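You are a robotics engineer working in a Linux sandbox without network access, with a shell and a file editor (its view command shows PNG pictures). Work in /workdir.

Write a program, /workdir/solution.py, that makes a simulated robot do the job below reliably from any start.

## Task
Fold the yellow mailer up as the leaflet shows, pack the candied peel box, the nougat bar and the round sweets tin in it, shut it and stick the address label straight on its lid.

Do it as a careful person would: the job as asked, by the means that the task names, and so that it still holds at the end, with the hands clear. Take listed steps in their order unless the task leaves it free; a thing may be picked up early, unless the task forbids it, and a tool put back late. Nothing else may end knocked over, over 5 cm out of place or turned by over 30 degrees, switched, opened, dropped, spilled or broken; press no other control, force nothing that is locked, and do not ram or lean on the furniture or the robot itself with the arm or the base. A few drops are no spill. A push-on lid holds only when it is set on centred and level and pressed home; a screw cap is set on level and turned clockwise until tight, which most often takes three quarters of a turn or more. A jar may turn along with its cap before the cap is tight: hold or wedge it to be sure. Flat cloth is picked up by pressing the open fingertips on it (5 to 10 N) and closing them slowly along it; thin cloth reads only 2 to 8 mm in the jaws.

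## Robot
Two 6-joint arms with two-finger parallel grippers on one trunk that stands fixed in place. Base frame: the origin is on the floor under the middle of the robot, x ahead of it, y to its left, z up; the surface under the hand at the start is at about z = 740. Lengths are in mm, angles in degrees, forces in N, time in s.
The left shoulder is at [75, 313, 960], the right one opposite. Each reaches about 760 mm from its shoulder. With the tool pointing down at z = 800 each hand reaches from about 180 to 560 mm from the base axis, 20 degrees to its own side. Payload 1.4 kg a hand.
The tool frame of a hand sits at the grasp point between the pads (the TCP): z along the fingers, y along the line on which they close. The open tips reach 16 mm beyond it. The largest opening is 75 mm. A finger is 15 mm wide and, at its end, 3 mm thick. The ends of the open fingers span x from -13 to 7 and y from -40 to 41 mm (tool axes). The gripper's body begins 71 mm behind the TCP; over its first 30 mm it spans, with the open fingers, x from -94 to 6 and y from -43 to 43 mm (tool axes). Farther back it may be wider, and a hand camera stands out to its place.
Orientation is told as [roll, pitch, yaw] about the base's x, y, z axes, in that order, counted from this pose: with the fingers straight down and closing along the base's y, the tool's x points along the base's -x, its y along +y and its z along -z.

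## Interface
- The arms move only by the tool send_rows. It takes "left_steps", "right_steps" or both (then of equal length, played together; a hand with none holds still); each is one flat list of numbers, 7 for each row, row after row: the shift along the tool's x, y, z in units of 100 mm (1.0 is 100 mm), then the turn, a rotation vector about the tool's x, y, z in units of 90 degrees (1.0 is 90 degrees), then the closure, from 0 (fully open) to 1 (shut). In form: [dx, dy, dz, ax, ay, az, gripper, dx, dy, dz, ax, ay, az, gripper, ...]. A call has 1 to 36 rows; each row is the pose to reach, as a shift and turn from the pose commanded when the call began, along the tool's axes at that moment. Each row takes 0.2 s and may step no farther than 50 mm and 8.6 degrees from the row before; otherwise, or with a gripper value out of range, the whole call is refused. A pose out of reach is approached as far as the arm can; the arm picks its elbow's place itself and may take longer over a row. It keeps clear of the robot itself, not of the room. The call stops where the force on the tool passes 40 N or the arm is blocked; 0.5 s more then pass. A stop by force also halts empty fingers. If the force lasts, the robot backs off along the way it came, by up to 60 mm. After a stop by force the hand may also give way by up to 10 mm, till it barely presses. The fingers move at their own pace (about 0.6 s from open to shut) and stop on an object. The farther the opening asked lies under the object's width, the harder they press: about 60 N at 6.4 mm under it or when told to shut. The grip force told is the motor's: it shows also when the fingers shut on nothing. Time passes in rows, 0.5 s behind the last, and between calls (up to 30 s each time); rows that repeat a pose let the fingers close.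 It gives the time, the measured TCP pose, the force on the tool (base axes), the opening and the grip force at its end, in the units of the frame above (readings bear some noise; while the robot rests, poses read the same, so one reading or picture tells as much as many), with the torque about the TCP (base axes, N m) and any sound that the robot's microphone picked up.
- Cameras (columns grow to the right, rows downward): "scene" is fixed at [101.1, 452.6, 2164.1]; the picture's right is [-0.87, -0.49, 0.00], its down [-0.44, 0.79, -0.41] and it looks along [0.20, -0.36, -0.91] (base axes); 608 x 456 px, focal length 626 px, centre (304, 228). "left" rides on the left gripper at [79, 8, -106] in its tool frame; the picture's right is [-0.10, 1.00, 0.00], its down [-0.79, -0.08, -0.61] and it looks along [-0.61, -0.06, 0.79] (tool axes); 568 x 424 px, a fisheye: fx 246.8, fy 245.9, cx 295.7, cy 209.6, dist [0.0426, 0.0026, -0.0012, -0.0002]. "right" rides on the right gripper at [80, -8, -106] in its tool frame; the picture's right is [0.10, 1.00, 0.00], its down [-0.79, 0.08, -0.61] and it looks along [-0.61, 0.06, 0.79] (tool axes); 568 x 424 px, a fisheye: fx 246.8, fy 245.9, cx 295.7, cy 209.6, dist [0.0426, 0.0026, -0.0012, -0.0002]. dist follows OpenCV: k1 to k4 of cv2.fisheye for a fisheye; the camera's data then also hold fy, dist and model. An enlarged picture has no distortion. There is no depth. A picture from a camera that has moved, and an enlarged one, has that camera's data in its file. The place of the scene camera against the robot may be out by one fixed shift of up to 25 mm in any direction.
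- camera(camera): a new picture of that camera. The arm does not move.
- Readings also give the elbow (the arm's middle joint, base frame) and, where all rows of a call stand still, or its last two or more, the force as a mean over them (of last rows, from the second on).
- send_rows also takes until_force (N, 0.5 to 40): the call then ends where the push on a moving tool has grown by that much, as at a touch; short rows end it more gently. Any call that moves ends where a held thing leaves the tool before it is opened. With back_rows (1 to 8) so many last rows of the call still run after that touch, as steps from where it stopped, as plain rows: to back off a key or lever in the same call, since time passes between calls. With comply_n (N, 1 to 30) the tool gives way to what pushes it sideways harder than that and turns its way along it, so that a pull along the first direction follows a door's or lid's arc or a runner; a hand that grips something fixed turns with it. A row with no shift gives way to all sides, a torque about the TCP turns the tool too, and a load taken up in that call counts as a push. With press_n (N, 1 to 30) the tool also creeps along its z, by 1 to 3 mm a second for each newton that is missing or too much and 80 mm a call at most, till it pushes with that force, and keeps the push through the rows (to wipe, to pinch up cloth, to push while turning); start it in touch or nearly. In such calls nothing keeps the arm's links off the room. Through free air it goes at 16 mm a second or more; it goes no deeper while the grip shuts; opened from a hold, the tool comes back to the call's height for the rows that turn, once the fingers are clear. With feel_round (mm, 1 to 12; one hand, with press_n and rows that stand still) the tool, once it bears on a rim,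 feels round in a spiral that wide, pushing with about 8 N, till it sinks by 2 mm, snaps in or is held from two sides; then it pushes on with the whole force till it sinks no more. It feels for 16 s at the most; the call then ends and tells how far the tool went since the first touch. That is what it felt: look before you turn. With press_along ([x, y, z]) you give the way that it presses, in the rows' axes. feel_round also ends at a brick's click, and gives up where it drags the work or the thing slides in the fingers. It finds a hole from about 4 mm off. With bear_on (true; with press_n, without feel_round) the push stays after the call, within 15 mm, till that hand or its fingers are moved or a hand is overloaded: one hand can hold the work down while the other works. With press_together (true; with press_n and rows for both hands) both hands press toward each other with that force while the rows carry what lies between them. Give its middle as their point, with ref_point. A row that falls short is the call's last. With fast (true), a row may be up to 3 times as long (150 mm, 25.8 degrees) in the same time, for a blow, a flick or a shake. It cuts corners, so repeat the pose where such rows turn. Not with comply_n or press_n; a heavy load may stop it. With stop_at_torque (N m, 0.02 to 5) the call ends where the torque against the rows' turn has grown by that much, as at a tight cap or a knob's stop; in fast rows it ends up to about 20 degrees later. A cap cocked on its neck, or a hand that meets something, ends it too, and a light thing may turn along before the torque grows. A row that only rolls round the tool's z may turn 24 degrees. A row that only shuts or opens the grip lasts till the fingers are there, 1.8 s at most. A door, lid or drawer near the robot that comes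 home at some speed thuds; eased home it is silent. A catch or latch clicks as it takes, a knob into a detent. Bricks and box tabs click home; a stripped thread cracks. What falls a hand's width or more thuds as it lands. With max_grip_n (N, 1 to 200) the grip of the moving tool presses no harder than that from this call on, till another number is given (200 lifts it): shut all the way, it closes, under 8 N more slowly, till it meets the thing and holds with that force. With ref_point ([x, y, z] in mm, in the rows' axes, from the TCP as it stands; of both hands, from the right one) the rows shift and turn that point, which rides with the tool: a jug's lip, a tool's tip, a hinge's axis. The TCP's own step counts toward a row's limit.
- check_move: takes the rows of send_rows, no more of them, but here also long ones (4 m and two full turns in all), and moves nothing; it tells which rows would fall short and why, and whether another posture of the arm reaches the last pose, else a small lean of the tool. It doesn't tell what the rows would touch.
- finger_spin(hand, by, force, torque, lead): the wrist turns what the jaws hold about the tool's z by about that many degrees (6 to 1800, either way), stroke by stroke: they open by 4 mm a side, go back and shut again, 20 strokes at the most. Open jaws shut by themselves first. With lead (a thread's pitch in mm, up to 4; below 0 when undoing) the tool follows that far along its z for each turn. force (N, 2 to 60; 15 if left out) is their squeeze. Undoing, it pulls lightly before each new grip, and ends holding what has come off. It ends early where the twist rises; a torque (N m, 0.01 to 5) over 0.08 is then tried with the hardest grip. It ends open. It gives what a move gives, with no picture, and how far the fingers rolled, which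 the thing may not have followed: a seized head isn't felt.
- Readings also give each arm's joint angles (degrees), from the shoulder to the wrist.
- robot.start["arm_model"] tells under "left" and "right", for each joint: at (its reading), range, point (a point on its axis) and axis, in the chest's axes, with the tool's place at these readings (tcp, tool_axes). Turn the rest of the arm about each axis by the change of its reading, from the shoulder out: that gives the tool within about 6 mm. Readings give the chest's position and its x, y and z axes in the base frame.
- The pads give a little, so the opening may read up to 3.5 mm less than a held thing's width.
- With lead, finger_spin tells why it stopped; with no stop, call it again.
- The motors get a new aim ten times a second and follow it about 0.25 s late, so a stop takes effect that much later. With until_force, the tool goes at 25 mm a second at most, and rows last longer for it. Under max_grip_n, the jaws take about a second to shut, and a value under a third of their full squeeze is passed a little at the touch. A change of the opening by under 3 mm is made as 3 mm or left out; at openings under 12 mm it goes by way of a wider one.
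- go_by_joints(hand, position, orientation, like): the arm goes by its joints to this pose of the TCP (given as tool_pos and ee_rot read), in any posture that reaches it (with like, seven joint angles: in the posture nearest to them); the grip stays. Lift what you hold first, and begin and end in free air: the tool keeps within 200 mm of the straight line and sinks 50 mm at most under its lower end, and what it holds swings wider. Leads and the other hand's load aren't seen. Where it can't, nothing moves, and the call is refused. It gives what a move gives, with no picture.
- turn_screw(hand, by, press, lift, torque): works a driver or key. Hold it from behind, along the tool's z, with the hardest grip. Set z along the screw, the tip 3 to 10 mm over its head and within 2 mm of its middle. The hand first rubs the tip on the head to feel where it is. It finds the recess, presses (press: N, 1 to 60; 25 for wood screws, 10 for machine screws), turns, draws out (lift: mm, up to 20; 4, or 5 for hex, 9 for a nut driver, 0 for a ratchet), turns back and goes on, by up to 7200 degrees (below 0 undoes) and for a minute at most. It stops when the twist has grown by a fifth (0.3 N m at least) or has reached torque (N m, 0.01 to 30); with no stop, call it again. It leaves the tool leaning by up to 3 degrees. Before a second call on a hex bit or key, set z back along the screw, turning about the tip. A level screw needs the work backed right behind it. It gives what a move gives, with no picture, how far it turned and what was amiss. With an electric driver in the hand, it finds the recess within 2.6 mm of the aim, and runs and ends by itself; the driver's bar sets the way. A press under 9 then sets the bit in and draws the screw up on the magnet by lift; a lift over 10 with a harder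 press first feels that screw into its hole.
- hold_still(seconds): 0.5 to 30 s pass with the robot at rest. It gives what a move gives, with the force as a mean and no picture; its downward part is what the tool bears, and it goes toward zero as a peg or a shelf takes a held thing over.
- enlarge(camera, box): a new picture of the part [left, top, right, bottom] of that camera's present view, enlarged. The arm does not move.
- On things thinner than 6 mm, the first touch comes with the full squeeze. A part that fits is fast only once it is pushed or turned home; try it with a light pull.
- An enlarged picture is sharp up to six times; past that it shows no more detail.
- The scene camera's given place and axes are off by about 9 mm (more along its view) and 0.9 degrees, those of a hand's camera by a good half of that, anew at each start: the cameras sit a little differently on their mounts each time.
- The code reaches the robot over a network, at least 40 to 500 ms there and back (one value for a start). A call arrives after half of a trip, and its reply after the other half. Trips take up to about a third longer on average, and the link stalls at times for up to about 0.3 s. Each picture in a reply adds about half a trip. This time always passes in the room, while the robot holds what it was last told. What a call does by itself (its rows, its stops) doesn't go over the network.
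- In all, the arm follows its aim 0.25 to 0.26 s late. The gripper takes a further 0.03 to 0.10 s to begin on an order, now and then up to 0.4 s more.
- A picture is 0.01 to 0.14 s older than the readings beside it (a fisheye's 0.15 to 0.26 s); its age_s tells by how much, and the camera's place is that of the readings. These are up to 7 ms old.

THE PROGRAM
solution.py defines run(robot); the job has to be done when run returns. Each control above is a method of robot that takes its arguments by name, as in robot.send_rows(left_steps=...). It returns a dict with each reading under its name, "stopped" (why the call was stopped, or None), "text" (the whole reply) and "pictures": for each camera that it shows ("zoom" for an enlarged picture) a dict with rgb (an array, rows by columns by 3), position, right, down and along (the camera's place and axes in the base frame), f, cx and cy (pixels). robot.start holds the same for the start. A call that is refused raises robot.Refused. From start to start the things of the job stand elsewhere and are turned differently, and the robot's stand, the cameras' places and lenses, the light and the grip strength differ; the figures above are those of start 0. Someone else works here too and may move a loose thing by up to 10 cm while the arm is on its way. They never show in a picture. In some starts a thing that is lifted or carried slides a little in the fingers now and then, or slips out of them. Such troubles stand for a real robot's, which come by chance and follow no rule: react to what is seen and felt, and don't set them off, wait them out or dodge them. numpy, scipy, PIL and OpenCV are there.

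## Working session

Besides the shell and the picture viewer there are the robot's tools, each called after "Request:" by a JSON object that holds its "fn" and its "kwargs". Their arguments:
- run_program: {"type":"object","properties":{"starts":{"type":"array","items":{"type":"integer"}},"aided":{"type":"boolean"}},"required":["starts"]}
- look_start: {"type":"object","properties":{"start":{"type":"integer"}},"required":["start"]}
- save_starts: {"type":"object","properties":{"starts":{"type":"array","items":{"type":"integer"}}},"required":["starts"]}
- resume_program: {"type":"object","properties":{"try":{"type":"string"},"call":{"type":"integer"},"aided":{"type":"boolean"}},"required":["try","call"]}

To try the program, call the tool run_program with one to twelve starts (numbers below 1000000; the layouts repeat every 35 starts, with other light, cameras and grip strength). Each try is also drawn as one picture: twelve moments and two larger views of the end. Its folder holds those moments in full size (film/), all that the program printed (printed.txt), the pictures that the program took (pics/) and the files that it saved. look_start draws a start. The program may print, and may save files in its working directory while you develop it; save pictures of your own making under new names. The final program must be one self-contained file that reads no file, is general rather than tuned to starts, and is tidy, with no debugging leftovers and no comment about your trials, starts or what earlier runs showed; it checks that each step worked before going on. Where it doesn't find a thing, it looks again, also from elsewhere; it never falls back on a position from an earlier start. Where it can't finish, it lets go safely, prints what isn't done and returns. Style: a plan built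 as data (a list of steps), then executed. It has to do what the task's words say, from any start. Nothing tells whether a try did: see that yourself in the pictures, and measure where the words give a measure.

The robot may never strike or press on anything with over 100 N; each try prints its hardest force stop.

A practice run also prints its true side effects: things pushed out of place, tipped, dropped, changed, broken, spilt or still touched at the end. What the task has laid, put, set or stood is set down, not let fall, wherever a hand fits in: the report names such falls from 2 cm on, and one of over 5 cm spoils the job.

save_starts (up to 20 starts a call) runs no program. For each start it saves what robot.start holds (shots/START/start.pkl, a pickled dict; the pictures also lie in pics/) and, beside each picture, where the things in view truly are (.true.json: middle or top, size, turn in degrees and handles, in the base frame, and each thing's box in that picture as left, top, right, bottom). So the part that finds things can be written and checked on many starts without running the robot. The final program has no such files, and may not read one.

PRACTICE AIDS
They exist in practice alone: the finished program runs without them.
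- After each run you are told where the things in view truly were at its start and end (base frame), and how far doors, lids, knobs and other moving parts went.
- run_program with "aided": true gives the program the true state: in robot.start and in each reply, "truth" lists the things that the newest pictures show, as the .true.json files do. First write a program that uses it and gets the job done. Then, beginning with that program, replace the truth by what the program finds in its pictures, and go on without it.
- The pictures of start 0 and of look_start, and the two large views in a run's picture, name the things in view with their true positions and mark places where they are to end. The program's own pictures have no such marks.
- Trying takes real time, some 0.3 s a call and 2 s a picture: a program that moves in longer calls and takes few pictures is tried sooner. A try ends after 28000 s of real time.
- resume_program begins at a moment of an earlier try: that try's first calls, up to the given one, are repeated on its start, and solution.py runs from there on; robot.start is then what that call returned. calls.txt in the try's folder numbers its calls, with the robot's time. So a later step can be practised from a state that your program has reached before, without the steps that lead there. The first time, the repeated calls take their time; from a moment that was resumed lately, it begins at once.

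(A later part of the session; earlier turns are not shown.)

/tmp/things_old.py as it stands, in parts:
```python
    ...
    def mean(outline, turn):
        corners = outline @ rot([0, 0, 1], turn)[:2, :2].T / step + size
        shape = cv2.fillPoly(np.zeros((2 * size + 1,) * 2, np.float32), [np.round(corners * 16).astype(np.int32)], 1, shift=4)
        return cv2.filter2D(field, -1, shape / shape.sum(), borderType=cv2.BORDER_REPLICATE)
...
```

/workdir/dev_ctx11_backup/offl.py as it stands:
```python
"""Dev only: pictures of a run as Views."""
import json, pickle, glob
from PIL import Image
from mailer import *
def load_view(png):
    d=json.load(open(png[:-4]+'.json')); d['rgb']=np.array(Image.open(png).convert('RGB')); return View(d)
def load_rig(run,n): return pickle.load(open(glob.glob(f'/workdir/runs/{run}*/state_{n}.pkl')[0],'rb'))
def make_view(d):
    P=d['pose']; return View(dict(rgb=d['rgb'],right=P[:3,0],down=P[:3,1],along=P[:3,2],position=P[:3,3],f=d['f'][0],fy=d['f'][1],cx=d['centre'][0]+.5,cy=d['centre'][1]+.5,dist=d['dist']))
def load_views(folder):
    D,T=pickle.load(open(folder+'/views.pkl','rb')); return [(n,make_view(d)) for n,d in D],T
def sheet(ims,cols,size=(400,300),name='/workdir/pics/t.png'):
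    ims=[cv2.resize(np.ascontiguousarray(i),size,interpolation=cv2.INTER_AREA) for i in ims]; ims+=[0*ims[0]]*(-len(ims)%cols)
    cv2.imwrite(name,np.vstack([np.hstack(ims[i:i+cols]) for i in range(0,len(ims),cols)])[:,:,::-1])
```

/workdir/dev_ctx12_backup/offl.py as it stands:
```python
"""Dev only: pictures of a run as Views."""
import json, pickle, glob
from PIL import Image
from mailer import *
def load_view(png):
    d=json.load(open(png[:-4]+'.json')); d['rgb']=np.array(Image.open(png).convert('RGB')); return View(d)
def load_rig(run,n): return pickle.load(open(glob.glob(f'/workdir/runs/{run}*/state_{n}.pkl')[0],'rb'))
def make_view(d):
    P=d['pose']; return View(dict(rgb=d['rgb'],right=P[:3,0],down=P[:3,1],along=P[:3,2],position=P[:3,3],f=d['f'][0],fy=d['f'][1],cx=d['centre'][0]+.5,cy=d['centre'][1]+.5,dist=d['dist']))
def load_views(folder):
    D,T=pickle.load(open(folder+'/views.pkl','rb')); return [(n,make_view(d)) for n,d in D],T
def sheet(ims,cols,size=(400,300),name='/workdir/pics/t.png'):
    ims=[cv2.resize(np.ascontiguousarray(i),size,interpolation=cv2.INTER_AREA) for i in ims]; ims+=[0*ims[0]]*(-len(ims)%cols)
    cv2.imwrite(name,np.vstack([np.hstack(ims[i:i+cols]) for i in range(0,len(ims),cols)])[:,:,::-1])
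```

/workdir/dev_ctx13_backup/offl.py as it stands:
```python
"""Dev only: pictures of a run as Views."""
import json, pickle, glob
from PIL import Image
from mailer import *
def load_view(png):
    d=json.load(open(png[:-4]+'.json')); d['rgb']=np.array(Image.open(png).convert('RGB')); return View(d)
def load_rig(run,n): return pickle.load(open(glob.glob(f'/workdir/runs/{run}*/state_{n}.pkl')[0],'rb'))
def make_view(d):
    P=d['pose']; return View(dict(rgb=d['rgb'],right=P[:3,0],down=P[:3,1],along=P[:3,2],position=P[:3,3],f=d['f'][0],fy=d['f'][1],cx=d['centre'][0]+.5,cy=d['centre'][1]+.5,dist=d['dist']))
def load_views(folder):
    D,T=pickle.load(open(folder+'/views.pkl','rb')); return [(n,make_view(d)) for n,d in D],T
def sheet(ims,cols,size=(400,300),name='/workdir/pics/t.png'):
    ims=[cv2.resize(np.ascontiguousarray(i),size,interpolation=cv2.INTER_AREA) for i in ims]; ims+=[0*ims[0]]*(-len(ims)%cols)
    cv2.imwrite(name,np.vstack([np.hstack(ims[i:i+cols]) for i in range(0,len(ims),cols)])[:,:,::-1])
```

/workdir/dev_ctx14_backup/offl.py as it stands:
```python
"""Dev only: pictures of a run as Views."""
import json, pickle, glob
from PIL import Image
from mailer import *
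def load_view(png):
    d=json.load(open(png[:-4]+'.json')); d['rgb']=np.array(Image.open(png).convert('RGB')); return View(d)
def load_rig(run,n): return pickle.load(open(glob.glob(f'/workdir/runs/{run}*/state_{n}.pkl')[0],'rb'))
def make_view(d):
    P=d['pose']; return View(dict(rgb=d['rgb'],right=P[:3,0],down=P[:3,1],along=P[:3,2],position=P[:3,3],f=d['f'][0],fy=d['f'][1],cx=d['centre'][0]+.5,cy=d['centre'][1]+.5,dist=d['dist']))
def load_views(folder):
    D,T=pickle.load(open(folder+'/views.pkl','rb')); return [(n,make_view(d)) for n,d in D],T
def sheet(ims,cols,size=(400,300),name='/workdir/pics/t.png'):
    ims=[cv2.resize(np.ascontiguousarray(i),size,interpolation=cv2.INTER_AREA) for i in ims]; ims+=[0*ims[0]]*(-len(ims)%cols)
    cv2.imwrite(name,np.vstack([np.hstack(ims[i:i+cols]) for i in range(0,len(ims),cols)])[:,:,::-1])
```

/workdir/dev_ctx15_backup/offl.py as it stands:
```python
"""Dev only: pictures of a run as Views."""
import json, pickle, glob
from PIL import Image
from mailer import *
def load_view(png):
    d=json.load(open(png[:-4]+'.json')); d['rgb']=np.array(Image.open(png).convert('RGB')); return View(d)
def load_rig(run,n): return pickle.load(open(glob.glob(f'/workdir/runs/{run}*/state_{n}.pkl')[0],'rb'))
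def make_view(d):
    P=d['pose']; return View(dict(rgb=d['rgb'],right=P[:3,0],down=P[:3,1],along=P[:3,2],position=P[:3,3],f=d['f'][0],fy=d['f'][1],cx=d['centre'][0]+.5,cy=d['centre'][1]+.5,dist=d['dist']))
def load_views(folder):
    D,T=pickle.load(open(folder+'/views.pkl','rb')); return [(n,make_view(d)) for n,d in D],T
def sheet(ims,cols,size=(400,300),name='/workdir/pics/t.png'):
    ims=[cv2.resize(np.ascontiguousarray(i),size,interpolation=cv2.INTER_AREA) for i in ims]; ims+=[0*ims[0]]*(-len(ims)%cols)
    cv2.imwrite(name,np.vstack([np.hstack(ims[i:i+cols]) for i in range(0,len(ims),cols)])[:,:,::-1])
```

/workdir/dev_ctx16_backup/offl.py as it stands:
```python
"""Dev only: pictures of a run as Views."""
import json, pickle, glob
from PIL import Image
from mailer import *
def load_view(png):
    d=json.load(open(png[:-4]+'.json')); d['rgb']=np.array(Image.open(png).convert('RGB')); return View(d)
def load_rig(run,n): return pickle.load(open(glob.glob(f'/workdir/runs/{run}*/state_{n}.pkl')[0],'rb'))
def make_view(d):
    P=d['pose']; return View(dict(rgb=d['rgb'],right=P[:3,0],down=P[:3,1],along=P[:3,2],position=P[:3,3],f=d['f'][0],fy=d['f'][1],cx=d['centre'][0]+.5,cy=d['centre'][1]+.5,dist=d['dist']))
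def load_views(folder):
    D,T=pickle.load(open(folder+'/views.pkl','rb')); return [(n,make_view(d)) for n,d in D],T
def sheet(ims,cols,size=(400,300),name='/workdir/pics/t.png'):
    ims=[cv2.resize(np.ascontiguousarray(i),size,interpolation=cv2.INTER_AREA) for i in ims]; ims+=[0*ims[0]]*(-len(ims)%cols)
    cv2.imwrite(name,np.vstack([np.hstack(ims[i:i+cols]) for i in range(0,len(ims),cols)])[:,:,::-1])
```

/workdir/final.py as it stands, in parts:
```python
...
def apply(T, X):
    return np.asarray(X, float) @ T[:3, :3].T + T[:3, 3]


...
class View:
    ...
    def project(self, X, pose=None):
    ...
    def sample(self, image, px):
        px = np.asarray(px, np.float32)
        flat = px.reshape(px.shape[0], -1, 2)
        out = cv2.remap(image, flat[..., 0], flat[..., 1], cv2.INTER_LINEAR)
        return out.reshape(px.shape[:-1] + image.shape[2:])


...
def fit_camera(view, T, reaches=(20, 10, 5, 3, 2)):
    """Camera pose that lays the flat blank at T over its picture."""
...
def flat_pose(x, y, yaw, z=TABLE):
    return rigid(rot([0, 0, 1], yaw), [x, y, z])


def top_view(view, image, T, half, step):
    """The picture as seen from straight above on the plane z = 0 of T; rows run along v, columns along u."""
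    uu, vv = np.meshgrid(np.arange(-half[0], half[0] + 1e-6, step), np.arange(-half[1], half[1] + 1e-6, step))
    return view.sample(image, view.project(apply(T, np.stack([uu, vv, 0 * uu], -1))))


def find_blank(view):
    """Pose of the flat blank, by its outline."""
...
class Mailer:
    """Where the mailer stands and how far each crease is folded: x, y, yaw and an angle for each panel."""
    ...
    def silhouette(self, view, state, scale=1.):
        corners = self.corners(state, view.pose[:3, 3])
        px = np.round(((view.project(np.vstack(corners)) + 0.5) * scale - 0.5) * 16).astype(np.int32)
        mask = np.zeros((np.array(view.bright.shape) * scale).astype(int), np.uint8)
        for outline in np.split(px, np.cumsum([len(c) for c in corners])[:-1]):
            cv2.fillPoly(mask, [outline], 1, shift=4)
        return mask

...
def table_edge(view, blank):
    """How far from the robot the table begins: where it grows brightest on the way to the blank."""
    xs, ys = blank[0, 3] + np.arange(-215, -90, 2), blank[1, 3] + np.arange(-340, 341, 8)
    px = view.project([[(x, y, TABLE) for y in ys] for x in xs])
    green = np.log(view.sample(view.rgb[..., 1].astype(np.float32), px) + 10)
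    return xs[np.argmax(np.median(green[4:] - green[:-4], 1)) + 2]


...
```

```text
truly, at the start (base frame, mm): yellow mailer middle [415.0, -6.0, 741.0], turned -105.0 degrees; candied peel box middle [537.0, 341.0, 757.0], turned -136.0 degrees; yellow mailer inside top [419.0, -7.0, 743.0], turned -105.0 degrees; nougat bar middle [596.0, 287.0, 757.0], turned -129.0 degrees; round sweets tin middle [478.0, 395.0, 757.0], turned -132.0 degrees; address label middle [448.0, -449.0, 815.0], turned -55.0 degrees; label feeder middle [483.0, -425.0, 777.0], turned -55.0 degrees; yellow mailer right inner wall middle [361.0, -203.0, 741.0], turned to 0.0 degrees (shut 90.0, open 0.0); yellow mailer right wall top middle [371.0, -165.0, 741.0], turned to 0.0 degrees (shut 90.0, open 0.0); yellow mailer right outer wall middle [382.0, -127.0, 741.0], turned to -0.0 degrees (shut 90.0, open 0.0); yellow mailer right front ear middle [300.0, -88.0, 741.0], turned to -0.0 degrees (shut 90.0, open 0.0); yellow mailer right back ear middle [472.0, -135.0, 741.0], turned to 0.0 degrees (shut 90.0, open 0.0); order board middle [537.0, 341.0, 744.0], turned -132.0 degrees; yellow mailer right lid wing middle [560.0, -154.0, 741.0], turned to 0.0 degrees (shut 90.0, open 0.0)
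truly, at the end (base frame, mm): yellow mailer middle [313.0, -165.0, 72.0], turned -99.0 degrees; candied peel box middle [537.0, 341.0, 757.0], turned -136.0 degrees; yellow mailer inside top [316.0, -165.0, 74.0], turned -99.0 degrees; nougat bar middle [596.0, 287.0, 757.0], turned -129.0 degrees; round sweets tin middle [478.0, 395.0, 757.0], turned -132.0 degrees; address label middle [448.0, -449.0, 815.0], turned -55.0 degrees; label feeder middle [483.0, -425.0, 777.0], turned -55.0 degrees; order board middle [537.0, 341.0, 744.0], turned -132.0 degrees
truly, parts that move: yellow mailer right inner wall turns from 90 (shut) to 0 (open) degrees: 0 at the start, -0.3 to 48.4 on the way, 21.2 at the end; yellow mailer right wall top turns from 90 (shut) to 0 (open) degrees: 0 at the start, -0.6 to 0 on the way, -0.6 at the end; yellow mailer right outer wall turns from 90 (shut) to 0 (open) degrees: -0 at the start, -1.5 to 0.5 on the way, 0.5 at the end; yellow mailer right front ear turns from 90 (shut) to 0 (open) degrees: -0 at the start, -2.5 to -0 on the way, -1 at the end; yellow mailer right back ear turns from 90 (shut) to 0 (open) degrees: 0 at the start, -1.3 to 1.2 on the way, 1 at the end; yellow mailer right lid wing turns from 90 (shut) to 0 (open) degrees: 0 at the start, 0 to 0.1 on the way, 0 at the end; yellow mailer left inner wall turns from 90 (shut) to 0 (open) degrees: 0 at the start, 0 to 46.3 on the way, 21.3 at the end; yellow mailer left front ear turns from 90 (shut) to 0 (open) degrees: -0 at the start, -0.4 to 1.3 on the way, 1.1 at the end
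stopped 4 Trouble('the mailer is not to be seen')

start 219: the program ran to its end; ended at 661 s after 303 calls; force stops 0; side effects: none; picture: runs/092_start219/film.png
truly, at the start (base frame, mm): yellow mailer middle [435.0, 34.0, 741.0], turned -84.0 degrees; candied peel box middle [438.0, 418.0, 757.0], turned -110.0 degrees; yellow mailer inside top [439.0, 34.0, 743.0], turned -84.0 degrees; nougat bar middle [515.0, 396.0, 757.0], turned -103.0 degrees; round sweets tin middle [361.0, 440.0, 757.0], turned -106.0 degrees; address label middle [381.0, -294.0, 815.0], turned -79.0 degrees; label feeder middle [423.0, -286.0, 777.0], turned -79.0 degrees; yellow mailer left inner wall middle [412.0, 237.0, 741.0], turned to 0.0 degrees (shut 90.0, open 0.0); yellow mailer left front ear middle [334.0, 132.0, 741.0], turned to -0.0 degrees (shut 90.0, open 0.0); yellow mailer left wall top middle [416.0, 198.0, 741.0], turned to 0.0 degrees (shut 90.0, open 0.0); yellow mailer left outer wall middle [421.0, 158.0, 741.0], turned to -0.0 degrees (shut 90.0, open 0.0); order board middle [438.0, 418.0, 744.0], turned -106.0 degrees; yellow mailer right inner wall middle [458.0, -169.0, 741.0], turned to 0.0 degrees (shut 90.0, open 0.0); yellow mailer left back ear middle [511.0, 152.0, 741.0], turned to 0.0 degrees (shut 90.0, open 0.0); yellow mailer right wall top middle [453.0, -130.0, 741.0], turned to 0.0 degrees (shut 90.0, open 0.0); yellow mailer front wall middle [345.0, 24.0, 741.0], turned to 0.0 degrees (shut 90.0, open 0.0)
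truly, at the end (base frame, mm): yellow mailer middle [412.0, 120.0, 741.0], turned -91.0 degrees; candied peel box middle [438.0, 418.0, 757.0], turned -110.0 degrees; yellow mailer inside top [416.0, 120.0, 743.0], turned -91.0 degrees; nougat bar middle [515.0, 396.0, 757.0], turned -103.0 degrees; round sweets tin middle [361.0, 440.0, 757.0], turned -106.0 degrees; address label middle [381.0, -294.0, 815.0], turned -79.0 degrees; order board middle [438.0, 418.0, 744.0], turned -106.0 degrees; label feeder middle [423.0, -286.0, 777.0], turned -79.0 degrees; yellow mailer left wall top middle [414.0, 205.0, 815.0], turned to 88.1 degrees (shut 90.0, open 0.0); yellow mailer left lid wing middle [473.0, 223.0, 866.0], turned to 1.3 degrees (shut 90.0, open 0.0); yellow mailer left front ear middle [383.0, 206.0, 777.0], turned to 89.5 degrees (shut 90.0, open 0.0); yellow mailer left outer wall middle [414.0, 208.0, 778.0], turned to 89.6 degrees (shut 90.0, open 0.0); yellow mailer left inner wall middle [414.0, 201.0, 779.0], turned to 91.3 degrees (shut 90.0, open 0.0); yellow mailer left back ear middle [445.0, 204.0, 777.0], turned to 89.5 degrees (shut 90.0, open 0.0); yellow mailer front wall middle [357.0, 121.0, 778.0], turned to 87.9 degrees (shut 90.0, open 0.0); yellow mailer tuck flap middle [477.0, 118.0, 952.0], turned to -1.3 degrees (shut 90.0, open 0.0)
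truly, parts that move: yellow mailer left inner wall turns from 90 (shut) to 0 (open) degrees: 0 at the start, 0 to 124.6 on the way, 91.3 at the end; yellow mailer left front ear turns from 90 (shut) to 0 (open) degrees: -0 at the start, -6.1 to 163.7 on the way, 89.5 at the end; yellow mailer left wall top turns from 90 (shut) to 0 (open) degrees: 0 at the start, -0.6 to 89.3 on the way, 88.1 at the end; yellow mailer left outer wall turns from 90 (shut) to 0 (open) degrees: -0 at the start, -0 to 90.4 on the way, 89.6 at the end; yellow mailer right inner wall turns from 90 (shut) to 0 (open) degrees: 0 at the start, 0 to 80.8 on the way, 45.4 at the end; yellow mailer left back ear turns from 90 (shut) to 0 (open) degrees: 0 at the start, -6.5 to 148 on the way, 89.5 at the end; yellow mailer right wall top turns from 90 (shut) to 0 (open) degrees: 0 at the start, -0.7 to 96.4 on the way, 50.5 at the end; yellow mailer front wall turns from 90 (shut) to 0 (open) degrees: 0 at the start, 0 to 139.1 on the way, 87.9 at the end
stopped 16 Trouble('the tabs of a side wall did not click into the base')
```

```bash
cd /workdir; cut -c1-200 runs/092_start218/log.txt | grep -v "^  File\|^    \|THING" | head -70
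```

```text
survey 292 291 0.06820075965129035 16
misfit [1.5 1.6 0.9 1.8 1.6 1.2 2.5 1.6 1.7 1.4 0.9 7.3 0.9 2.2 1.3 3.5] 2
== 0 calibrate the arms on the flat mailer call 46 t=83.3 box=415,-6,-105,t0
room 220.0 -321.0 222.0 721.0
== 1 find room for folding call 60 t=102.8 box=415,-6,-105,t0
61 SEE 0.99 x=421 y=9 yaw=-104 | box=415,-6,-105,t0
65 pressed l:(-147,64,2) e(-3,7,2) L(-0,-1) w0.0 f7 r:(151,-66,1) e(8,-8,1) L(-1,1) w0.0 f8 | box=415,-6,-105,t0 
66 lag l:(-138,76,2) e(6,19,2) L(-1,-3) w0.0 f7 r:(135,-54,-2) e(-9,4,-2) L(2,-1) w0.0 f2 | box=347,-58,-94,t0 rfe=-2.5 
67 slid l:(-142,61,2) e(2,4,1) L(-0,-1) w0.0 f0 r:(140,-54,1) e(-4,4,0) L(1,-1) w0.0 f3 | box=340,-58,-91,t0 
70 SEE 0.99 x=347 y=-45 yaw=-89 | box=339,-58,-91,t0
76 down l:(-193,-1,3) e(-1,-1,1) L(-2,0) w74.8 f14 | box=339,-58,-91,t0 
   !77 send_rows stopped in row 3 (left hand): the force on the tool passed its limit at 40 N (the readings are from after the stop); the commanded pose is now the measured one []
78 shut l:(-168,-1,4) e(0,-1,1) L(-2,0) w61.3 f19 | box=253,-49,-115,t0 
81 edge l:(-156,0,4) e(12,-0,1) L(1,0) w21.3 f15 | box=255,-45,-115,t0 
82 top 10 l:(-151,2,-1) e(18,2,-4) L(7,-0) w0.0 f14 | box=256,-41,-115,t0 
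86 SEE 0.65 x=319 y=-71 yaw=-94 lI=37 | box=256,-41,-115,t0
88 SEE 0.98 x=265 y=-30 yaw=-114 lI=12 | box=256,-41,-115,t0
FAILED raise_flap
89 SEE 0.99 x=265 y=-30 yaw=-114 | box=256,-41,-115,t0
93 pressed l:(-144,-65,-5) e(-0,-8,-5) L(-1,1) w0.0 f6 r:(143,55,-3) e(-0,-3,-3) L(1,1) w0.0 f6 | box=256,-41,-115,t3 
94 lag l:(-133,-52,-0) e(10,6,-0) L(-2,-1) w0.0 f4 r:(148,-40,-3) e(4,-97,-3) L(-1,20) w0.0 f16 | box=286,-54,-106,t39 
95 slid l:(-134,-48,4) e(10,10,3) L(-2,-2) w0.0 f2 r:(143,46,1) e(-1,-11,0) L(0,3) w0.0 f1 | box=312,-55,-95,t1 
98 SEE 0.99 x=320 y=-41 yaw=-94 | box=312,-54,-95,t1
100 SEE 0.99 x=320 y=-41 yaw=-94 | box=312,-54,-95,t1
106 pressed l:(-147,65,2) e(-4,7,2) L(0,-1) w0.0 f7 r:(135,-53,0) e(-8,4,0) L(2,-1) w0.0 f4 | box=317,-49,-95,t1 
107 lag l:(-145,53,1) e(-2,-4,1) L(1,0) w0.0 f7 r:(141,-53,0) e(-2,4,0) L(1,-1) w0.0 f5 | box=337,-57,-89,t1 
108 slid l:(-146,55,1) e(-3,-2,0) L(1,0) w0.0 f4 r:(140,-51,2) e(-4,6,1) L(1,-1) w0.0 f2 | box=337,-57,-89,t0 
111 SEE 0.99 x=345 y=-44 yaw=-88 | box=337,-57,-89,t0
115 down l:(-193,-0,3) e(-1,0,1) L(-2,0) w74.8 f13 | box=337,-57,-89,t0 
116 shut l:(-168,-0,4) e(0,0,1) L(-2,0) w66.7 f18 | box=337,-54,-89,t0 
119 edge l:(-168,-0,4) e(0,-0,1) L(2,1) w66.4 f17 | box=337,-54,-89,t0 lI=4.5 
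121 top 45 l:(-169,-4,3) e(-1,-4,0) L(45,3) w66.4 f17 | box=337,-54,-89,t0 lI=46 
125 SEE 0.99 x=345 y=-39 yaw=-88 lI=21 | box=337,-53,-89,t0 lI=21
== 2 lift the left side flap call 125 t=240.7 box=337,-53,-89,t0 lI=21
126 SEE 0.99 x=345 y=-39 yaw=-88 | box=337,-53,-89,t0 lI=21
131 down r:(192,-3,4) e(0,-3,2) L(2,1) w74.8 f16 | box=337,-53,-89,t0 
132 shut r:(167,-3,6) e(-1,-3,3) L(2,1) w68.3 f21 | box=337,-55,-89,t0 
135 edge r:(168,-3,5) e(-1,-3,2) L(-2,1) w68.3 f20 | box=337,-55,-89,t0 rI=4.6 
137 top 45 r:(173,-4,10) e(4,-4,7) L(-46,1) w56.4 f19 | box=337,-54,-89,t0 rI=48 
141 SEE 0.99 x=347 y=-39 yaw=-88 rI=19 | box=339,-52,-90,t0 lI=21 rI=21
== 3 lift the right side flap call 141 t=276.5 box=339,-52,-90,t0 lI=21 rI=21
142 SEE 0.99 x=347 y=-39 yaw=-88 | box=339,-52,-90,t0 lI=21 rI=21
146 down r:(47,-84,-12) e(2,-5,-14) L(0,-1) w74.8 f2 | box=317,-50,-89,t45 rI=21 
147 shut r:(40,-56,-20) e(-5,-0,-23) L(2,-2) w41.9 f1 | box=141,-63,-74,t78 rI=21 
   !148 send_rows None ['heard: thud, thud']
150 edge r:(41,-59,-21) e(-4,-3,-24) L(2,4) w0.0 f3 | box=313,-165,-99,t13 
151 top 10 r:(35,-47,-22) e(-10,9,-25) L(3,8) w0.0 f2 | box=313,-165,-99,t13 
155 SEE 0.24 x=316 y=-57 yaw=-95 F=6 | box=313,-165,-99,t13
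157 SEE 0.30 x=240 y=-149 yaw=-94 F=15 | box=313,-165,-99,t13
159 SEE 0.62 x=70 y=-77 yaw=-97 F=15 | box=313,-165,-99,t13
FAILED Traceback (most recent call last):
ctl.Trouble: the mailer is not to be seen

168 SEE 0.63 x=77 y=-70 yaw=-99 | box=313,-165,-99,t13
170 SEE 0.53 x=25 y=-58 yaw=-108 | box=313,-165,-99,t13
172 SEE 0.54 x=29 y=-60 yaw=-108 | box=313,-165,-99,t13
FAILED 4 Traceback (most recent call last):
ctl.Trouble: the mailer is not to be seen

During handling of the above exception, another exception occurred:

Traceback (most recent call last):
ctl.Trouble: the mailer is not to be seen

== stopped call 172 t=322.9 box=313,-165,-99,t13
```

```bash
cd /workdir && sed -n 140,390p dev/fold.py
```

```text
    def merit(way):
        spare = min(rig.arm[HAND[side]].margin(T @ corner(way)(side, 9, z))
                    for side in HAND for z in (0, 90) for T in (rig.box, target))
        return min(spare, 12) - way * untwist(inv(rig.box) @ target)[5] / 100
    way = max((1, -1), key=merit)
    slide(rig, path, corner(way), lambda side: np.array([-side * 2.2, -way * side * 1.2, -3]))


def peel(rig, mirrors, pivot, out, straight, squeeze, weight, shove, top):
    """Raise a flat flap: one fingertip holds the card at the crease, the other finger's pad takes the flap's edge along. The places are
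    given for the mailer's right half, and `mirrors` tells which halves will do. The hand does it that can lean farthest."""
    def pose(mirror, lean, z=CARD):
        way, edge = np.array([mirror * out[0], out[1], 0.]), np.array([mirror * straight[0], straight[1], 0.])
        inner = np.array([0, -(OPEN / 2 + 1.2) * np.sign(np.cross(-UP, edge) @ way), 16])
        return hand_pose([mirror * pivot[0], pivot[1], z], edge, *(-lean * way[:2]), inner), inner, way
    spare = {(lean, s, m): room(rig, s, [pose(m, -2)[0], pose(m, lean)[0]])
             for s in HAND for m in mirrors if s == m or len(mirrors) == 1 for lean in range(20, top + 1, 5)}
    top, side, mirror = max(spare, key=lambda how: how[0] + 100 * min(spare[how] - 7, 0) + spare[how] / 100 + 6 * how[1] * how[2])
    arm, at = rig.arm[HAND[side]], lambda lean, z=CARD: pose(mirror, lean, z)[0]
    _, inner, way = pose(mirror, 0)
    push = -weight * UP - shove * way
    arm.point = inner * [1, 0.4, 1]
    travel(rig, side, [moved(at(5, 90), *-35 * way), moved(at(0, 45), *-20 * way)], OPEN)
    rig.reach(90, 1, **{arm.hand: rig.box @ at(-2, 22)})
    go(rig, side, [Way(at(-2), -2 * UP), Way(at(-2), 0.7 * push)], 30, 1)
    note(rig, 'down', [arm.hand])
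    go(rig, side, [Way(at(-2), push, 0)], 30, 4, max_grip_n=squeeze)
    arm.point = inner
    note(rig, 'shut', [arm.hand])
    for lean in (-0.5, 1, 3):       # slowly, for the outer finger only gets to the edge once it comes free of the table
        go(rig, side, [Way(at(lean), push)], 6, 1)
    note(rig, 'edge', [arm.hand])
    top = top if arm.width > 55 else 10
    go(rig, side, [Way(at(lean), push) for lean in np.linspace(5, top, 6)], 45, 2 if top > 45 else 25)
    held = top > 10 and arm.width > 45
    note(rig, f'top {top}', [arm.hand])
    go(rig, side, [Way(at(top), 0.6 * push), Way(at(top), 0.6 * push, OPEN)], 40, 2)
    go(rig, side, [at(top, 5), at(top - 3, 30), at(max(top - 15, 20), 80)], 120)
    park(rig, side)
    return held


def polar(angle, r):
    return r * np.cos(np.radians(angle)), r * np.sin(np.radians(angle))


def back_wall_pose(side, angle, azimuth=0.):
    """The shut fingers behind the lid: at first under its far corner, and once it is upright with their tips on its face."""
    along = np.interp(angle, [15, 50, 90, 130, 145], [178, 164, 146, 118, 102])
    behind = np.interp(angle, [15, 50, 90, 130], [40, 31, 7, 6])
    (a, b), (c, d) = polar(angle, along), polar(angle - 90, behind)
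    tip = [side * np.interp(angle, [15, 35], [50, 38]), 54 + a + c + np.interp(angle, [15, 75], [17, 0]), b + d + 1.4]
    return aim(tip, side, np.interp(angle, [15, 35, 100, 160], [42, 50, 50, 35]),
               np.interp(angle, [30, 75], [azimuth, 0]), np.interp(angle, [110, 160], [0, 50]))


def under_lid_pose(side, azimuth, u, z):
    return aim([side * u, 251, z], side, 40, azimuth)


def choose_back_wall_hand(rig):
    """Which hand gets under the lid's far corner, and how far it has to lean toward the robot for that."""
    return max(((side, azimuth) for azimuth in (-30, -38, -46) for side in (-1, 1)),
               key=lambda how: min(12, room(rig, how[0], [under_lid_pose(*how, 86, 104), under_lid_pose(*how, 60, 8)])))


def fold_back_wall(rig, side, azimuth, top=147):
    arm = rig.arm[HAND[side]]
    arm.point = TIP
    at = lambda u, z: under_lid_pose(side, azimuth, u, z)
    way = lambda a: Way(back_wall_pose(side, a, azimuth), (0, *polar(a + 90, 1.5)))
    fly(rig, side, at(86, 9), 0, 95, 2.5)
    go(rig, side, [at(60, 8)], 50); note(rig, 'under', [arm.hand])
    go(rig, side, [way(a) for a in (20, 28, 35, 50, 60, 70, 80, 90, 100, 110, 120, 130, 138, top)], 80, 2); note(rig, 'top')
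    rig.wait(25); note(rig, 'dwelt')
    back = [back_wall_pose(side, a) for a in (138, 125, 110, 95)]
    go(rig, side, back + [aim([side * 60, 85, 150], side, 50), aim([side * 168, 95, 170], side, 35)], 110); note(rig, 'off')


def front_wall_way(side, angle):
    """The outer finger's pad on the front wall's edge, and from upright on its tip on the wall's face."""
    v, z = np.array([np.interp(angle, [8, 20, 40, 60, 90, 120, 150, 170], row) for row in
                     ([-126, -122, -110, -90, -57, -27, -5, 2], [2.5, 13, 35, 51, 56, 52, 32, 12])])
    gap = np.interp(angle, [110, 150], [36, 14])
    return Way(hand_pose([-side * 35, v, z], [side, 0, 0], side * 28, np.interp(angle, [0, 90], [-18, -12]), [6, side * gap / 2, 16]), gap=gap)


def fold_front_wall(rig, side, start, top=145):
    arm = rig.arm[HAND[side]]
    arm.point = np.array([6, side * 18, 16.])
    first = front_wall_way(side, start)
    fly(rig, side, moved(first.pose, 0, -14, max(6 - apply(first.pose, arm.point)[2], 0)), first.gap, 70, 2)
    note(rig, 'beside', [arm.hand])
    go(rig, side, [front_wall_way(side, a)._replace(force=(0, *polar(90 - a, 2.5)) if a > 45 else (0, 2, 1.5)) for a in (start, 40, 60, 90, 120, top) if a >= start], 50, 2); note(rig, 'top')
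    rig.wait(25); note(rig, 'dwelt')
    go(rig, side, [front_wall_way(side, a) for a in (120, 90)] + [moved(front_wall_way(side, 90).pose, 0, -25, 30)], 90); note(rig, 'off')
    leave(rig, side, 50, 60)


def push_away(rig, x):
    """Push the blank away from the robot by the raised ends of its side walls."""
    at = lambda side, v, z: hand_pose([side * 224, v, z], [side, 0, 0])
    far = x - rig.box[0, 3]
    travel_both(rig, lambda side: at(side, -64, 90))
    rig.reach(110, 1.5, **both(rig, lambda side: [at(side, -64, 7)]))
    rig.move(50, 2, **both(rig, lambda side: [at(side, far - 53, 7)]))
    rig.move(120, **both(rig, lambda side: [at(side, far - 62, 12), at(side, far - 66, 110)]))
    rig.mailer.state['x'] = x
    rig.box = rig.mailer.pose


def ear_pose(side, end, wall, angle, off=0.):
    """The shut fingertips on the outer face of an ear that stands at this angle to its wall."""
    (c, s), (a, b) = polar(wall, 1), polar(angle, 1)
    up, inward, out = np.array([0, end * c, s]), np.array([0, -end * s, c]), np.array([side, 0, 0])
    height = np.interp(angle, [100, 150], [26 if end > 0 else 17, 18])
    radius = np.interp(angle, [0, 50, 110, 150], [32, 28, 31, 35] if end > 0 else [38, 37, 34, 33])
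    tip = [side * 84.9, end * 54, 1.4] + height * up + radius * (a * out + b * inward) + (6.5 + off) * (b * out - a * inward)
    turns = [0, 0, -12, -25, -35, -42] if end > 0 else [-5, -9, -14, -18, -18, -18]
    return aim(tip, side, 50 - off / 2, np.interp(angle, [0, 30, 60, 90, 120, 150], turns))


def bend(rig, side, pose, axis, angles, force):
    """Sweep a flap round its crease. The push turns with the flap, and is made up for what the fingertip lags."""
    arm, size = rig.arm[HAND[side]], np.linalg.norm(force)
    ahead = lambda angle: rot(axis, angle) @ force / np.linalg.norm(force)
    for first, last in zip(angles, angles[1:]):
        part, way = np.linspace(first, last, 3), rig.box[:3, :3] @ ahead(last)
        for _ in range(4):
            go(rig, side, [Way(pose(a), size * ahead(a)) for a in part], 60, 2)
            lag = arm.lag @ way
            note(rig, f'bend {last} F {size:.1f}', [arm.hand])
            if abs(lag) > 6:
                size = np.clip(size + 0.7 * lag / (way @ arm.softness @ way), 1.5, 9)
            if lag < 6:
                break
            part = part[-1:]


def fold_ear(rig, side, end, top=158):
    """Sweep an ear round with the shut fingers, far enough for it to stay square to its wall."""
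    arm = rig.arm[HAND[side]]
    arm.point = TIP
    wall = rig.mailer.state['B' if end > 0 else 'F']
    at = lambda angle, off=0.: ear_pose(side, end, wall + np.interp(angle, [0, 60, 130], [3, 3, -7]), angle, off)
    fly(rig, side, moved(at(0, 14), side * 28, 0, 30), 0, 60, 4)
    rig.reach(90, 2.5, **{arm.hand: rig.box @ at(0, 14)})
    bend(rig, side, at, (0, 0, -side * end), (0, 40, 80, 120, top), (0, -1.5 * end, 0))
    rig.wait(2)
    go(rig, side, [at(a) for a in (140, 120, 100, 80)] + [aim([side * 125, end * 5, 50], side, 50, -15), aim([side * 175, 0, 85], side, 50, -5)], 110); note(rig, 'ear off', [arm.hand])


def set_upright(rig, side):
    """Push the back and front walls upright again, after their ears have drawn them outward."""
    arm, state = rig.arm[HAND[side]], rig.mailer.state
    arm.point = TIP
    back = lambda u, v: aim([side * u, v, 100], side, np.interp(u, [90, 180], [50, 36]), np.interp(v, [62, 130], [4, -16]) - np.interp(u, [90, 180], [0, 12]))
    front = lambda v: hand_pose([side * 55, v, 55], [side, 0, 0], side * 28, -14)
    far = 86 + 100 / np.tan(np.radians(state['B']))
    fly(rig, side, back(160, far), 0, 0, 8, 15, [back(185, 60)])
    go(rig, side, [back(66, far), Way(back(66, far - 20), (0, -1, 0)), Way(back(66, 57), (0, -1, 0))], 70, 3); note(rig, 'B upright', [arm.hand])
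    go(rig, side, [back(66, 95), back(165, 100), back(188, 90), back(188, -20)], 120); note(rig, 'off', [arm.hand])
    far = -80 - 55 / np.tan(np.radians(state['F']))
    fly(rig, side, front(far), 0, 45, 6, 90)
    go(rig, side, [Way(front(far + 15), (0, 1, 0)), Way(front(-56), (0, 1, 0))], 70, 3); note(rig, 'F upright', [arm.hand])
    go(rig, side, [front(-85), moved(front(-90), side * 60, 0, 45), moved(front(-60), side * 160, 0, 45)], 120); note(rig, 'off', [arm.hand])


# The way round a side wall: the inner fingertip's u, v and z, the hand's lean and the jaws' opening.
ROLL_PATH = [(247, -4, 7, 20, 0), (235, -4, 7, 20, 0), (220, -4, 20, 28, 0), (192, -4, 43, 42, 0),
             (161, -6, 76, 46, 20), (120, -11, 104, 48, 60), (85, -15, 112, 48, 75), (62, -16, 107, 48, 75),
             (46, -16, 96, 42, 73), (39, -16, 75, 30, 65), (44, -12, 52, 15, 54), (56, -6, 36, 5, 39),
             (70, -4, 29, 0, 23)]


def roll_way(side, u, v, z, lean, gap):
    return Way(hand_pose([side * u, v, z], [0, -1, 0], side * lean, np.interp(u, [120, 220], [-30, -20]), [0, side * gap / 2, 16]), gap=gap)


def roll_side(rig, side):
    """Raise a side wall, roll its inner wall over the ears and pinch the tabs toward their slots."""
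    arm = rig.arm[HAND[side]]
    arm.point = TIP
    ways = [roll_way(side, *p) for p in ROLL_PATH]
    fly(rig, side, ways[0].pose, 0, 70, 1.5)
    steps = np.diff(np.array(ROLL_PATH)[:, :3], axis=0) * [side, 0, 1]
    ways = [way._replace(force=1.2 * d / np.linalg.norm(d)) for way, d in zip(ways[1:], steps)]
    for part in (ways[:5], ways[5:7]):
        go(rig, side, part, 60, 1); note(rig, 'roll', [arm.hand])
    for nearer in (0, 9, 16):       # where the hand catches on the lid's edge, it goes back and passes farther from it
        for first, last, shift in ((6, 9, nearer), (9, 10, nearer / 2), (10, 12, 0)):
            go(rig, side, [way._replace(pose=moved(way.pose, 0, -shift)) for way in ways[first:last]], 60, 1); note(rig, 'roll', [arm.hand])
            if np.linalg.norm(arm.lag) > 21:
                go(rig, side, [Way(way.pose, gap=way.gap) for way in ways[last - 1:5:-1]], 60)
                break
        else:
            return
    raise Trouble('a side wall does not roll over')


PALM = np.array([6, 0, -60.])


def wall_pose(side, z, lean=0.):
    """The jaws astride a side wall, with the edge of the palm at this height; `lean` swings the fingertips outward."""
    return hand_pose([side * 84.5, -41, z], [0, -1, 0], -side * lean, -27, PALM)


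def press_wall(rig, side, force, gap=None, rows=0, lean=0., **options):
    go(rig, side, [Way(wall_pose(side, 77, lean), -force * UP, gap)], 30, rows, **options)
    note(rig, f'press {force:.0f} {gap} {lean}', [HAND[side]])


def lock_wall(rig, side):
    """Press the rolled wall's top with the palm, while the jaws guide its tabs over their slots; tells whether they clicked."""
    clicks, arm = rig.clicks, rig.arm[HAND[side]]
    arm.point = PALM
    go(rig, side, [Way(wall_pose(side, 88), gap=15), Way(wall_pose(side, 77), -3 * UP)], 30)
    for wanted, play in ((31, 0.8), (33, 0.4), (34, 1.2), (34, 0.7)):
        press_wall(rig, side, 3, 0, 8, max_grip_n=20)
        tight = arm.width
        if tight > 20 or np.linalg.norm(arm.lag) > 25:
            return False
        press_wall(rig, side, 3, 14, 1)
        press_wall(rig, side, 3, tight + play, 4)
        press_wall(rig, side, 20)
        force = wanted - 2
        for gap in [tight + play] * 4 + [13, 13, tight, tight, 13, 13, 0, 0, 13, 13]:
            if rig.clicks == clicks:
                press_wall(rig, side, force, gap, 5)
                force = np.clip(force + 0.6 * (wanted - np.linalg.norm(rig.reply[arm.hand + '_force'])), wanted - 6, wanted + 3)
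        if rig.clicks > clicks:
            press_wall(rig, side, force, 13, 25)
        press_wall(rig, side, 3)
        if rig.clicks > clicks:
            return True
    return False


def drag(rig, side, target):
    """From astride a locked side wall: grip it and slide the box to this pose."""
    go(rig, side, [Way(wall_pose(side, 76), gap=0)], 30, 5, max_grip_n=20)
    rig.box = rig.mailer.pose = target
    rig.reach(60, 3, **{HAND[side]: rig.box @ wall_pose(side, 76)})


def let_go_wall(rig, side):
    go(rig, side, [wall_pose(side, 77)], 30)
    go(rig, side, [Way(wall_pose(side, 78), gap=34)], 30, 2)
    go(rig, side, [wall_pose(side, 110), moved(wall_pose(side, 165), 0, -15)], 110)
    park(rig, side)
```

```bash
cd /workdir && grep -h "^room" runs/*_start8/log.txt runs/*_start43/log.txt | sort | uniq -c; ls runs/092_start218/pics/*scene.png; cat > /tmp/a.py <<'E'
import sys,re,os; sys.path.insert(0,'dev')
from offl import *
d,state,spans,split,truth=pickle.load(open('runs/092_start218/see_0061.pkl','rb'))
v=load_view(sorted(glob.glob('runs/092_start218/pics/*scene.png'))[-1]); v.pose=d['pose']
im=v.rgb.copy()
for x in (222,280):
    cv2.polylines(im,[v.project([(x,-400,740),(x,400,740)]).astype(np.int32)],False,(255,0,0))
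t=top_view(v,v.rgb,flat_pose(400,0,-90),(450,340),1.5)[::-1]
sheet([im,t],2,(700,525))
E
python3 /tmp/a.py
```

```text
      1 room 221.0 -320.0 302.0 723.0
      1 room 221.66879603285267 -317.66139094385426 721.738230986748
      1 room 223.0 -317.0 306.0 721.0
runs/092_start218/pics/000_scene.png
runs/092_start218/pics/002_scene.png
runs/092_start218/pics/074_scene.png
```

View /workdir/pics/t.png

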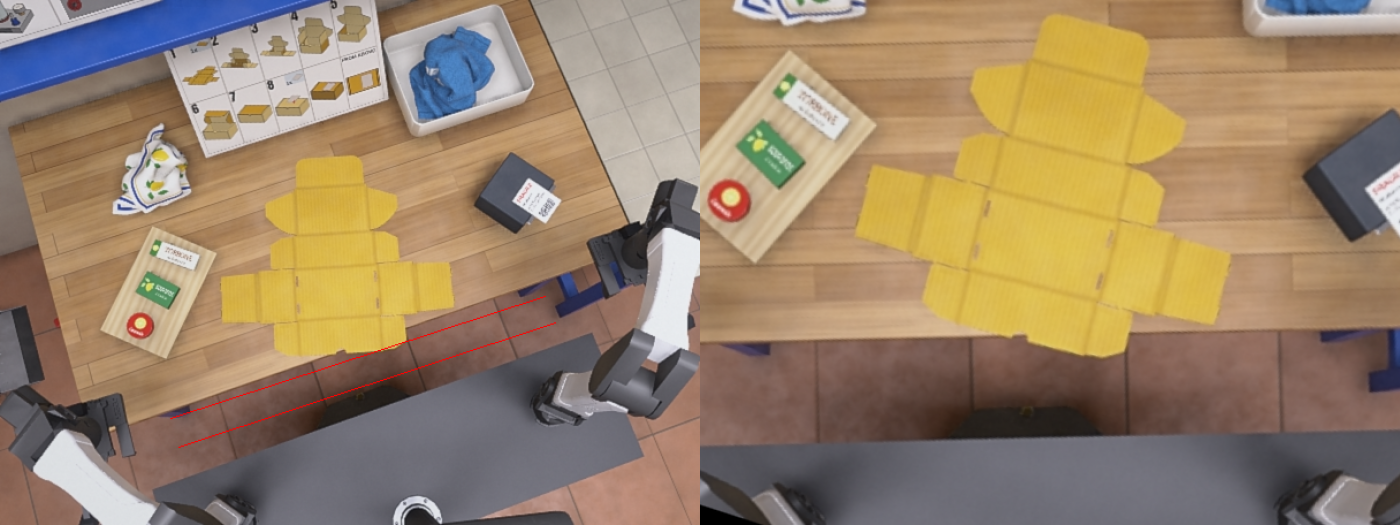

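```bash
cd /workdir && cat > /tmp/edge_data.py <<'E'
import sys,re,os; sys.path.insert(0,'dev')
from offl import *
D={}
for r in sorted(glob.glob('runs/*_start*')):
    s=int(r.split('start')[1])
    pics=sorted(glob.glob(r+'/pics/*scene.png'))
    if len(pics)<2 or int(os.path.basename(pics[1])[:3])>6: continue
    D[s]=pics[1]
for r in glob.glob('shots/*'):
    s=int(os.path.basename(r)); p=glob.glob(r+'/pics/*scene.png')
    if s not in D and p: D[s]=p[0]
def job(a):
    s,p=a
    v=load_view(p); T=find_blank(v); v.pose=fit_camera(v,T,(8,4,2))[0]
    return s,p,T,v.pose
from multiprocessing import Pool
with Pool(8) as P: R=P.map(job,sorted(D.items()))
pickle.dump(R,open('/tmp/edge.pkl','wb')); print(len(R),sum('runs' in r[1] for r in R))
E
OMP_NUM_THREADS=1 python3 /tmp/edge_data.py; cat > /tmp/a.py <<'E'
import sys,re,os; sys.path.insert(0,'dev')
from offl import *
R=pickle.load(open('/tmp/edge.pkl','rb'))
ims=[]
for s,p,T,pose in [r for r in R if 'runs' in r[1]]:
    v=load_view(p); v.pose=pose
    t=np.ascontiguousarray(top_view(v,v.rgb,flat_pose(T[0,3]-140,T[1,3],-90),(350,110),3)[::-1])
    cv2.putText(t,str(s),(2,70),0,0.4,(255,255,255)); ims.append(t)
sheet(ims,6,(234,74))
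E
python3 /tmp/a.py
```

```text
145 71
```

View /workdir/pics/t.png

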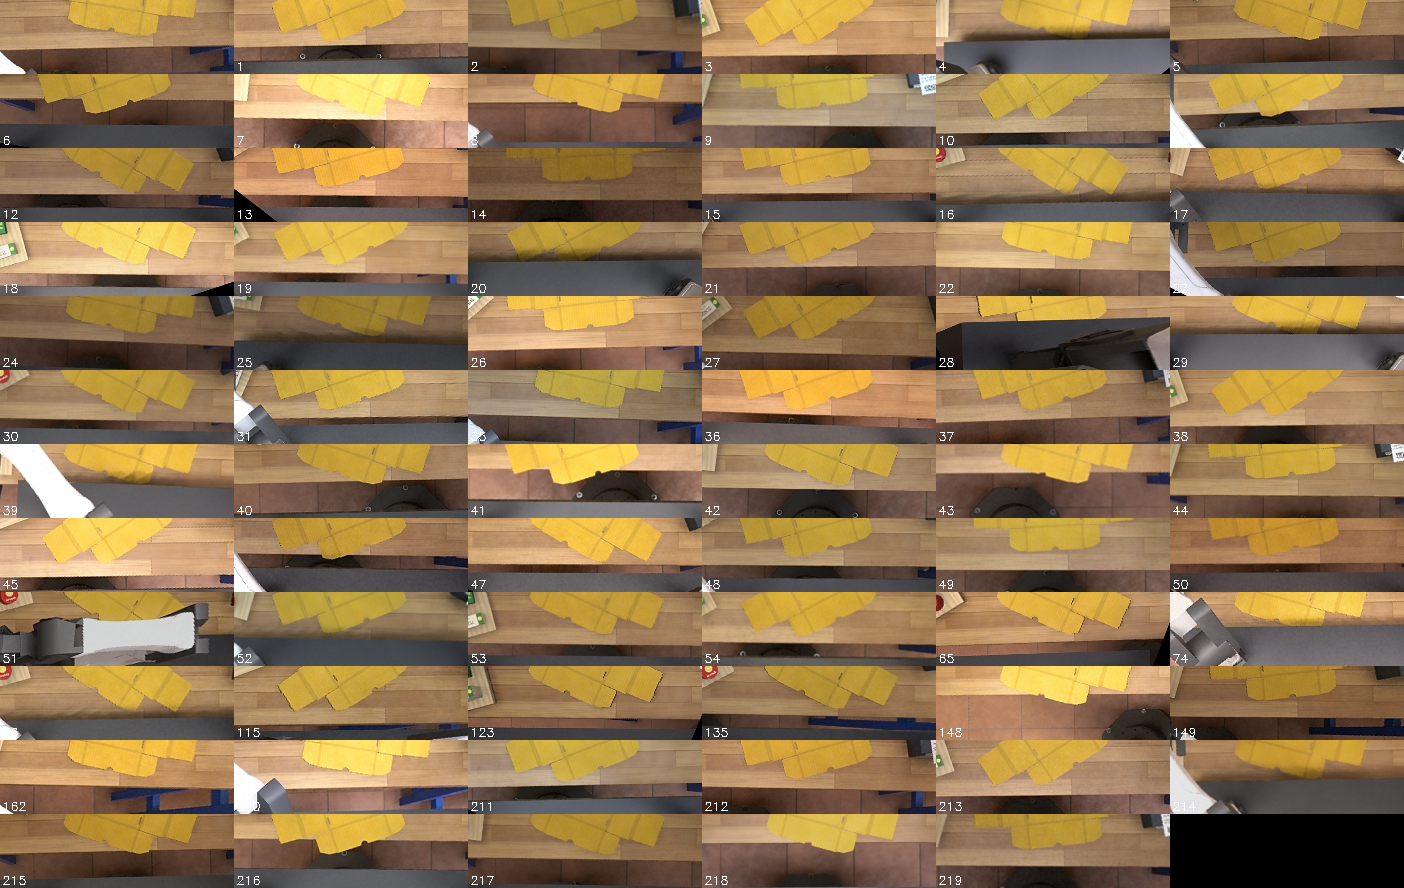

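```bash
cd /workdir && cat > /tmp/a.py <<'E'
import sys,re,os; sys.path.insert(0,'dev')
from offl import *
R=pickle.load(open('/tmp/edge.pkl','rb'))
def new_edge(view, blank):
    xs, ys = blank[0, 3] + np.arange(-230, -60, 2), blank[1, 3] + np.arange(-340, 341, 8)
    hue = view.sample(view.yellow, view.project([[(x, y, TABLE) for y in ys] for x in xs]))
    beside = [cv2.pointPolygonTest(np.float32(apply(blank,BLANK)[:,:2]),(x,y),True)<-8 for x in xs[-15:] for y in ys]
    wood = np.median(hue[-15:].ravel()[beside])
    m=Mailer(blank); mask = m.silhouette(view, m.state)
    around = (cv2.dilate(mask, np.ones((21, 21))) > 0) & (cv2.dilate(mask, np.ones((7, 7))) == 0)
    w2=np.median(view.yellow[around])
    share = np.mean(hue > w2-0.075, 1)
    k=np.argmin(np.cumsum(share - 0.5 * share[-15:].mean()))
    return xs[k],w2,np.percentile(hue[max(k-14,0):max(k-6,1)],75),np.percentile(hue[k+6:k+14],25)
by={}
for s,p,T,pose in R:
    v=load_view(p); v.pose=pose
    e,w,f,w3=new_edge(v,T)
    by.setdefault(s%35,[]).append((s,'runs' in p,table_edge(v,T)-T[0,3],e-T[0,3],w,f,w3))
for k in sorted(by): print(k,' '.join(f"{s}{'' if r else '*'}:{-o:.0f}/{-n:.0f}" for s,r,o,n,w,f,w3 in by[k]))
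A=np.array([x[4:] for k in by for x in by[k] if x[1]])
print('wood',np.percentile(A[:,0],[0,50,100])*100,'floor-wood',np.percentile(A[:,1]-A[:,0],[0,50,90,100])*100,'edge wood',np.percentile(A[:,2]-A[:,0],[0,10,50,100])*100)
E
python3 /tmp/a.py
```

```text
0 0:171/178 35:169/178 105*:179/182 140*:171/218 175*:175/190 210:173/176
1 1:167/170 36:165/174 106*:163/176 141*:169/172 176*:165/158 211:169/160
2 2:173/180 37:173/182 107*:175/182 142*:173/182 177*:175/182 212:173/180
3 3:195/202 38:197/170 108*:195/168 143*:195/200 178*:197/202 213:197/178
4 4:127/148 39:133/154 74:111/130 109*:119/230 144*:123/124 179*:123/144 214:127/150
5 5:145/150 40:145/150 110*:143/150 145*:137/150 180*:147/186 215:145/150
6 6:105/114 41:197/120 111*:189/130 146*:107/116 181*:103/114 216:109/114
7 7:165/172 42:165/170 112*:165/172 147*:171/176 182*:165/174 217:163/172
8 8:115/122 43:117/122 113*:115/122 148:115/122 183*:117/120 218:115/122
9 9:185/190 44:185/190 114*:185/190 149:183/190 184*:185/190 219:185/192
10 10:207/202 45:205/204 115:205/206 150*:205/210 185*:203/216
11 11:135/142 46:141/146 116*:143/148 151*:141/150 186*:143/150
12 12:169/174 47:171/174 117*:169/176 152*:169/176 187*:169/176
13 13:171/178 48:173/178 118*:171/182 153*:173/180
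14 14:185/190 49:185/190 119*:183/190 154*:187/192
15 15:165/174 50:167/172 120*:167/182 155*:167/190
16 16:171/192 51:211/116 86:165/188 121*:165/178 156*:171/194
17 17:153/162 52:153/170 122*:155/170 157*:151/170
18 18:187/174 53:187/192 123:185/188 158*:187/194
19 19:181/188 54:185/188 124*:183/196 159*:183/154
20 20:127/146 125*:147/150 160*:129/148
21 21:163/168 126*:171/170 161*:167/170
22 22:167/174 127*:177/184 162:175/172
23 23:161/168 128*:163/170 163*:163/172
24 24:173/174 129*:167/172 164*:181/176
25 25:147/170 130*:149/170 165*:155/168
26 26:183/190 131*:183/198 166*:191/202
27 27:199/210 132*:203/174 167*:203/208
28 28:99/106 63*:139/156 98*:145/162 133*:135/162 168*:141/150 203*:135/160
29 29:125/144 134*:125/148 169*:127/148
30 30:177/188 65:177/184 135:177/182 170*:177/190
31 31:171/178 136*:173/176 171*:171/182
wood [21.1 27.7 33. ] floor-wood [-33.8 -12.5  -9.5  -5.7] edge wood [-9.  -7.4 -5.   0.5]
```

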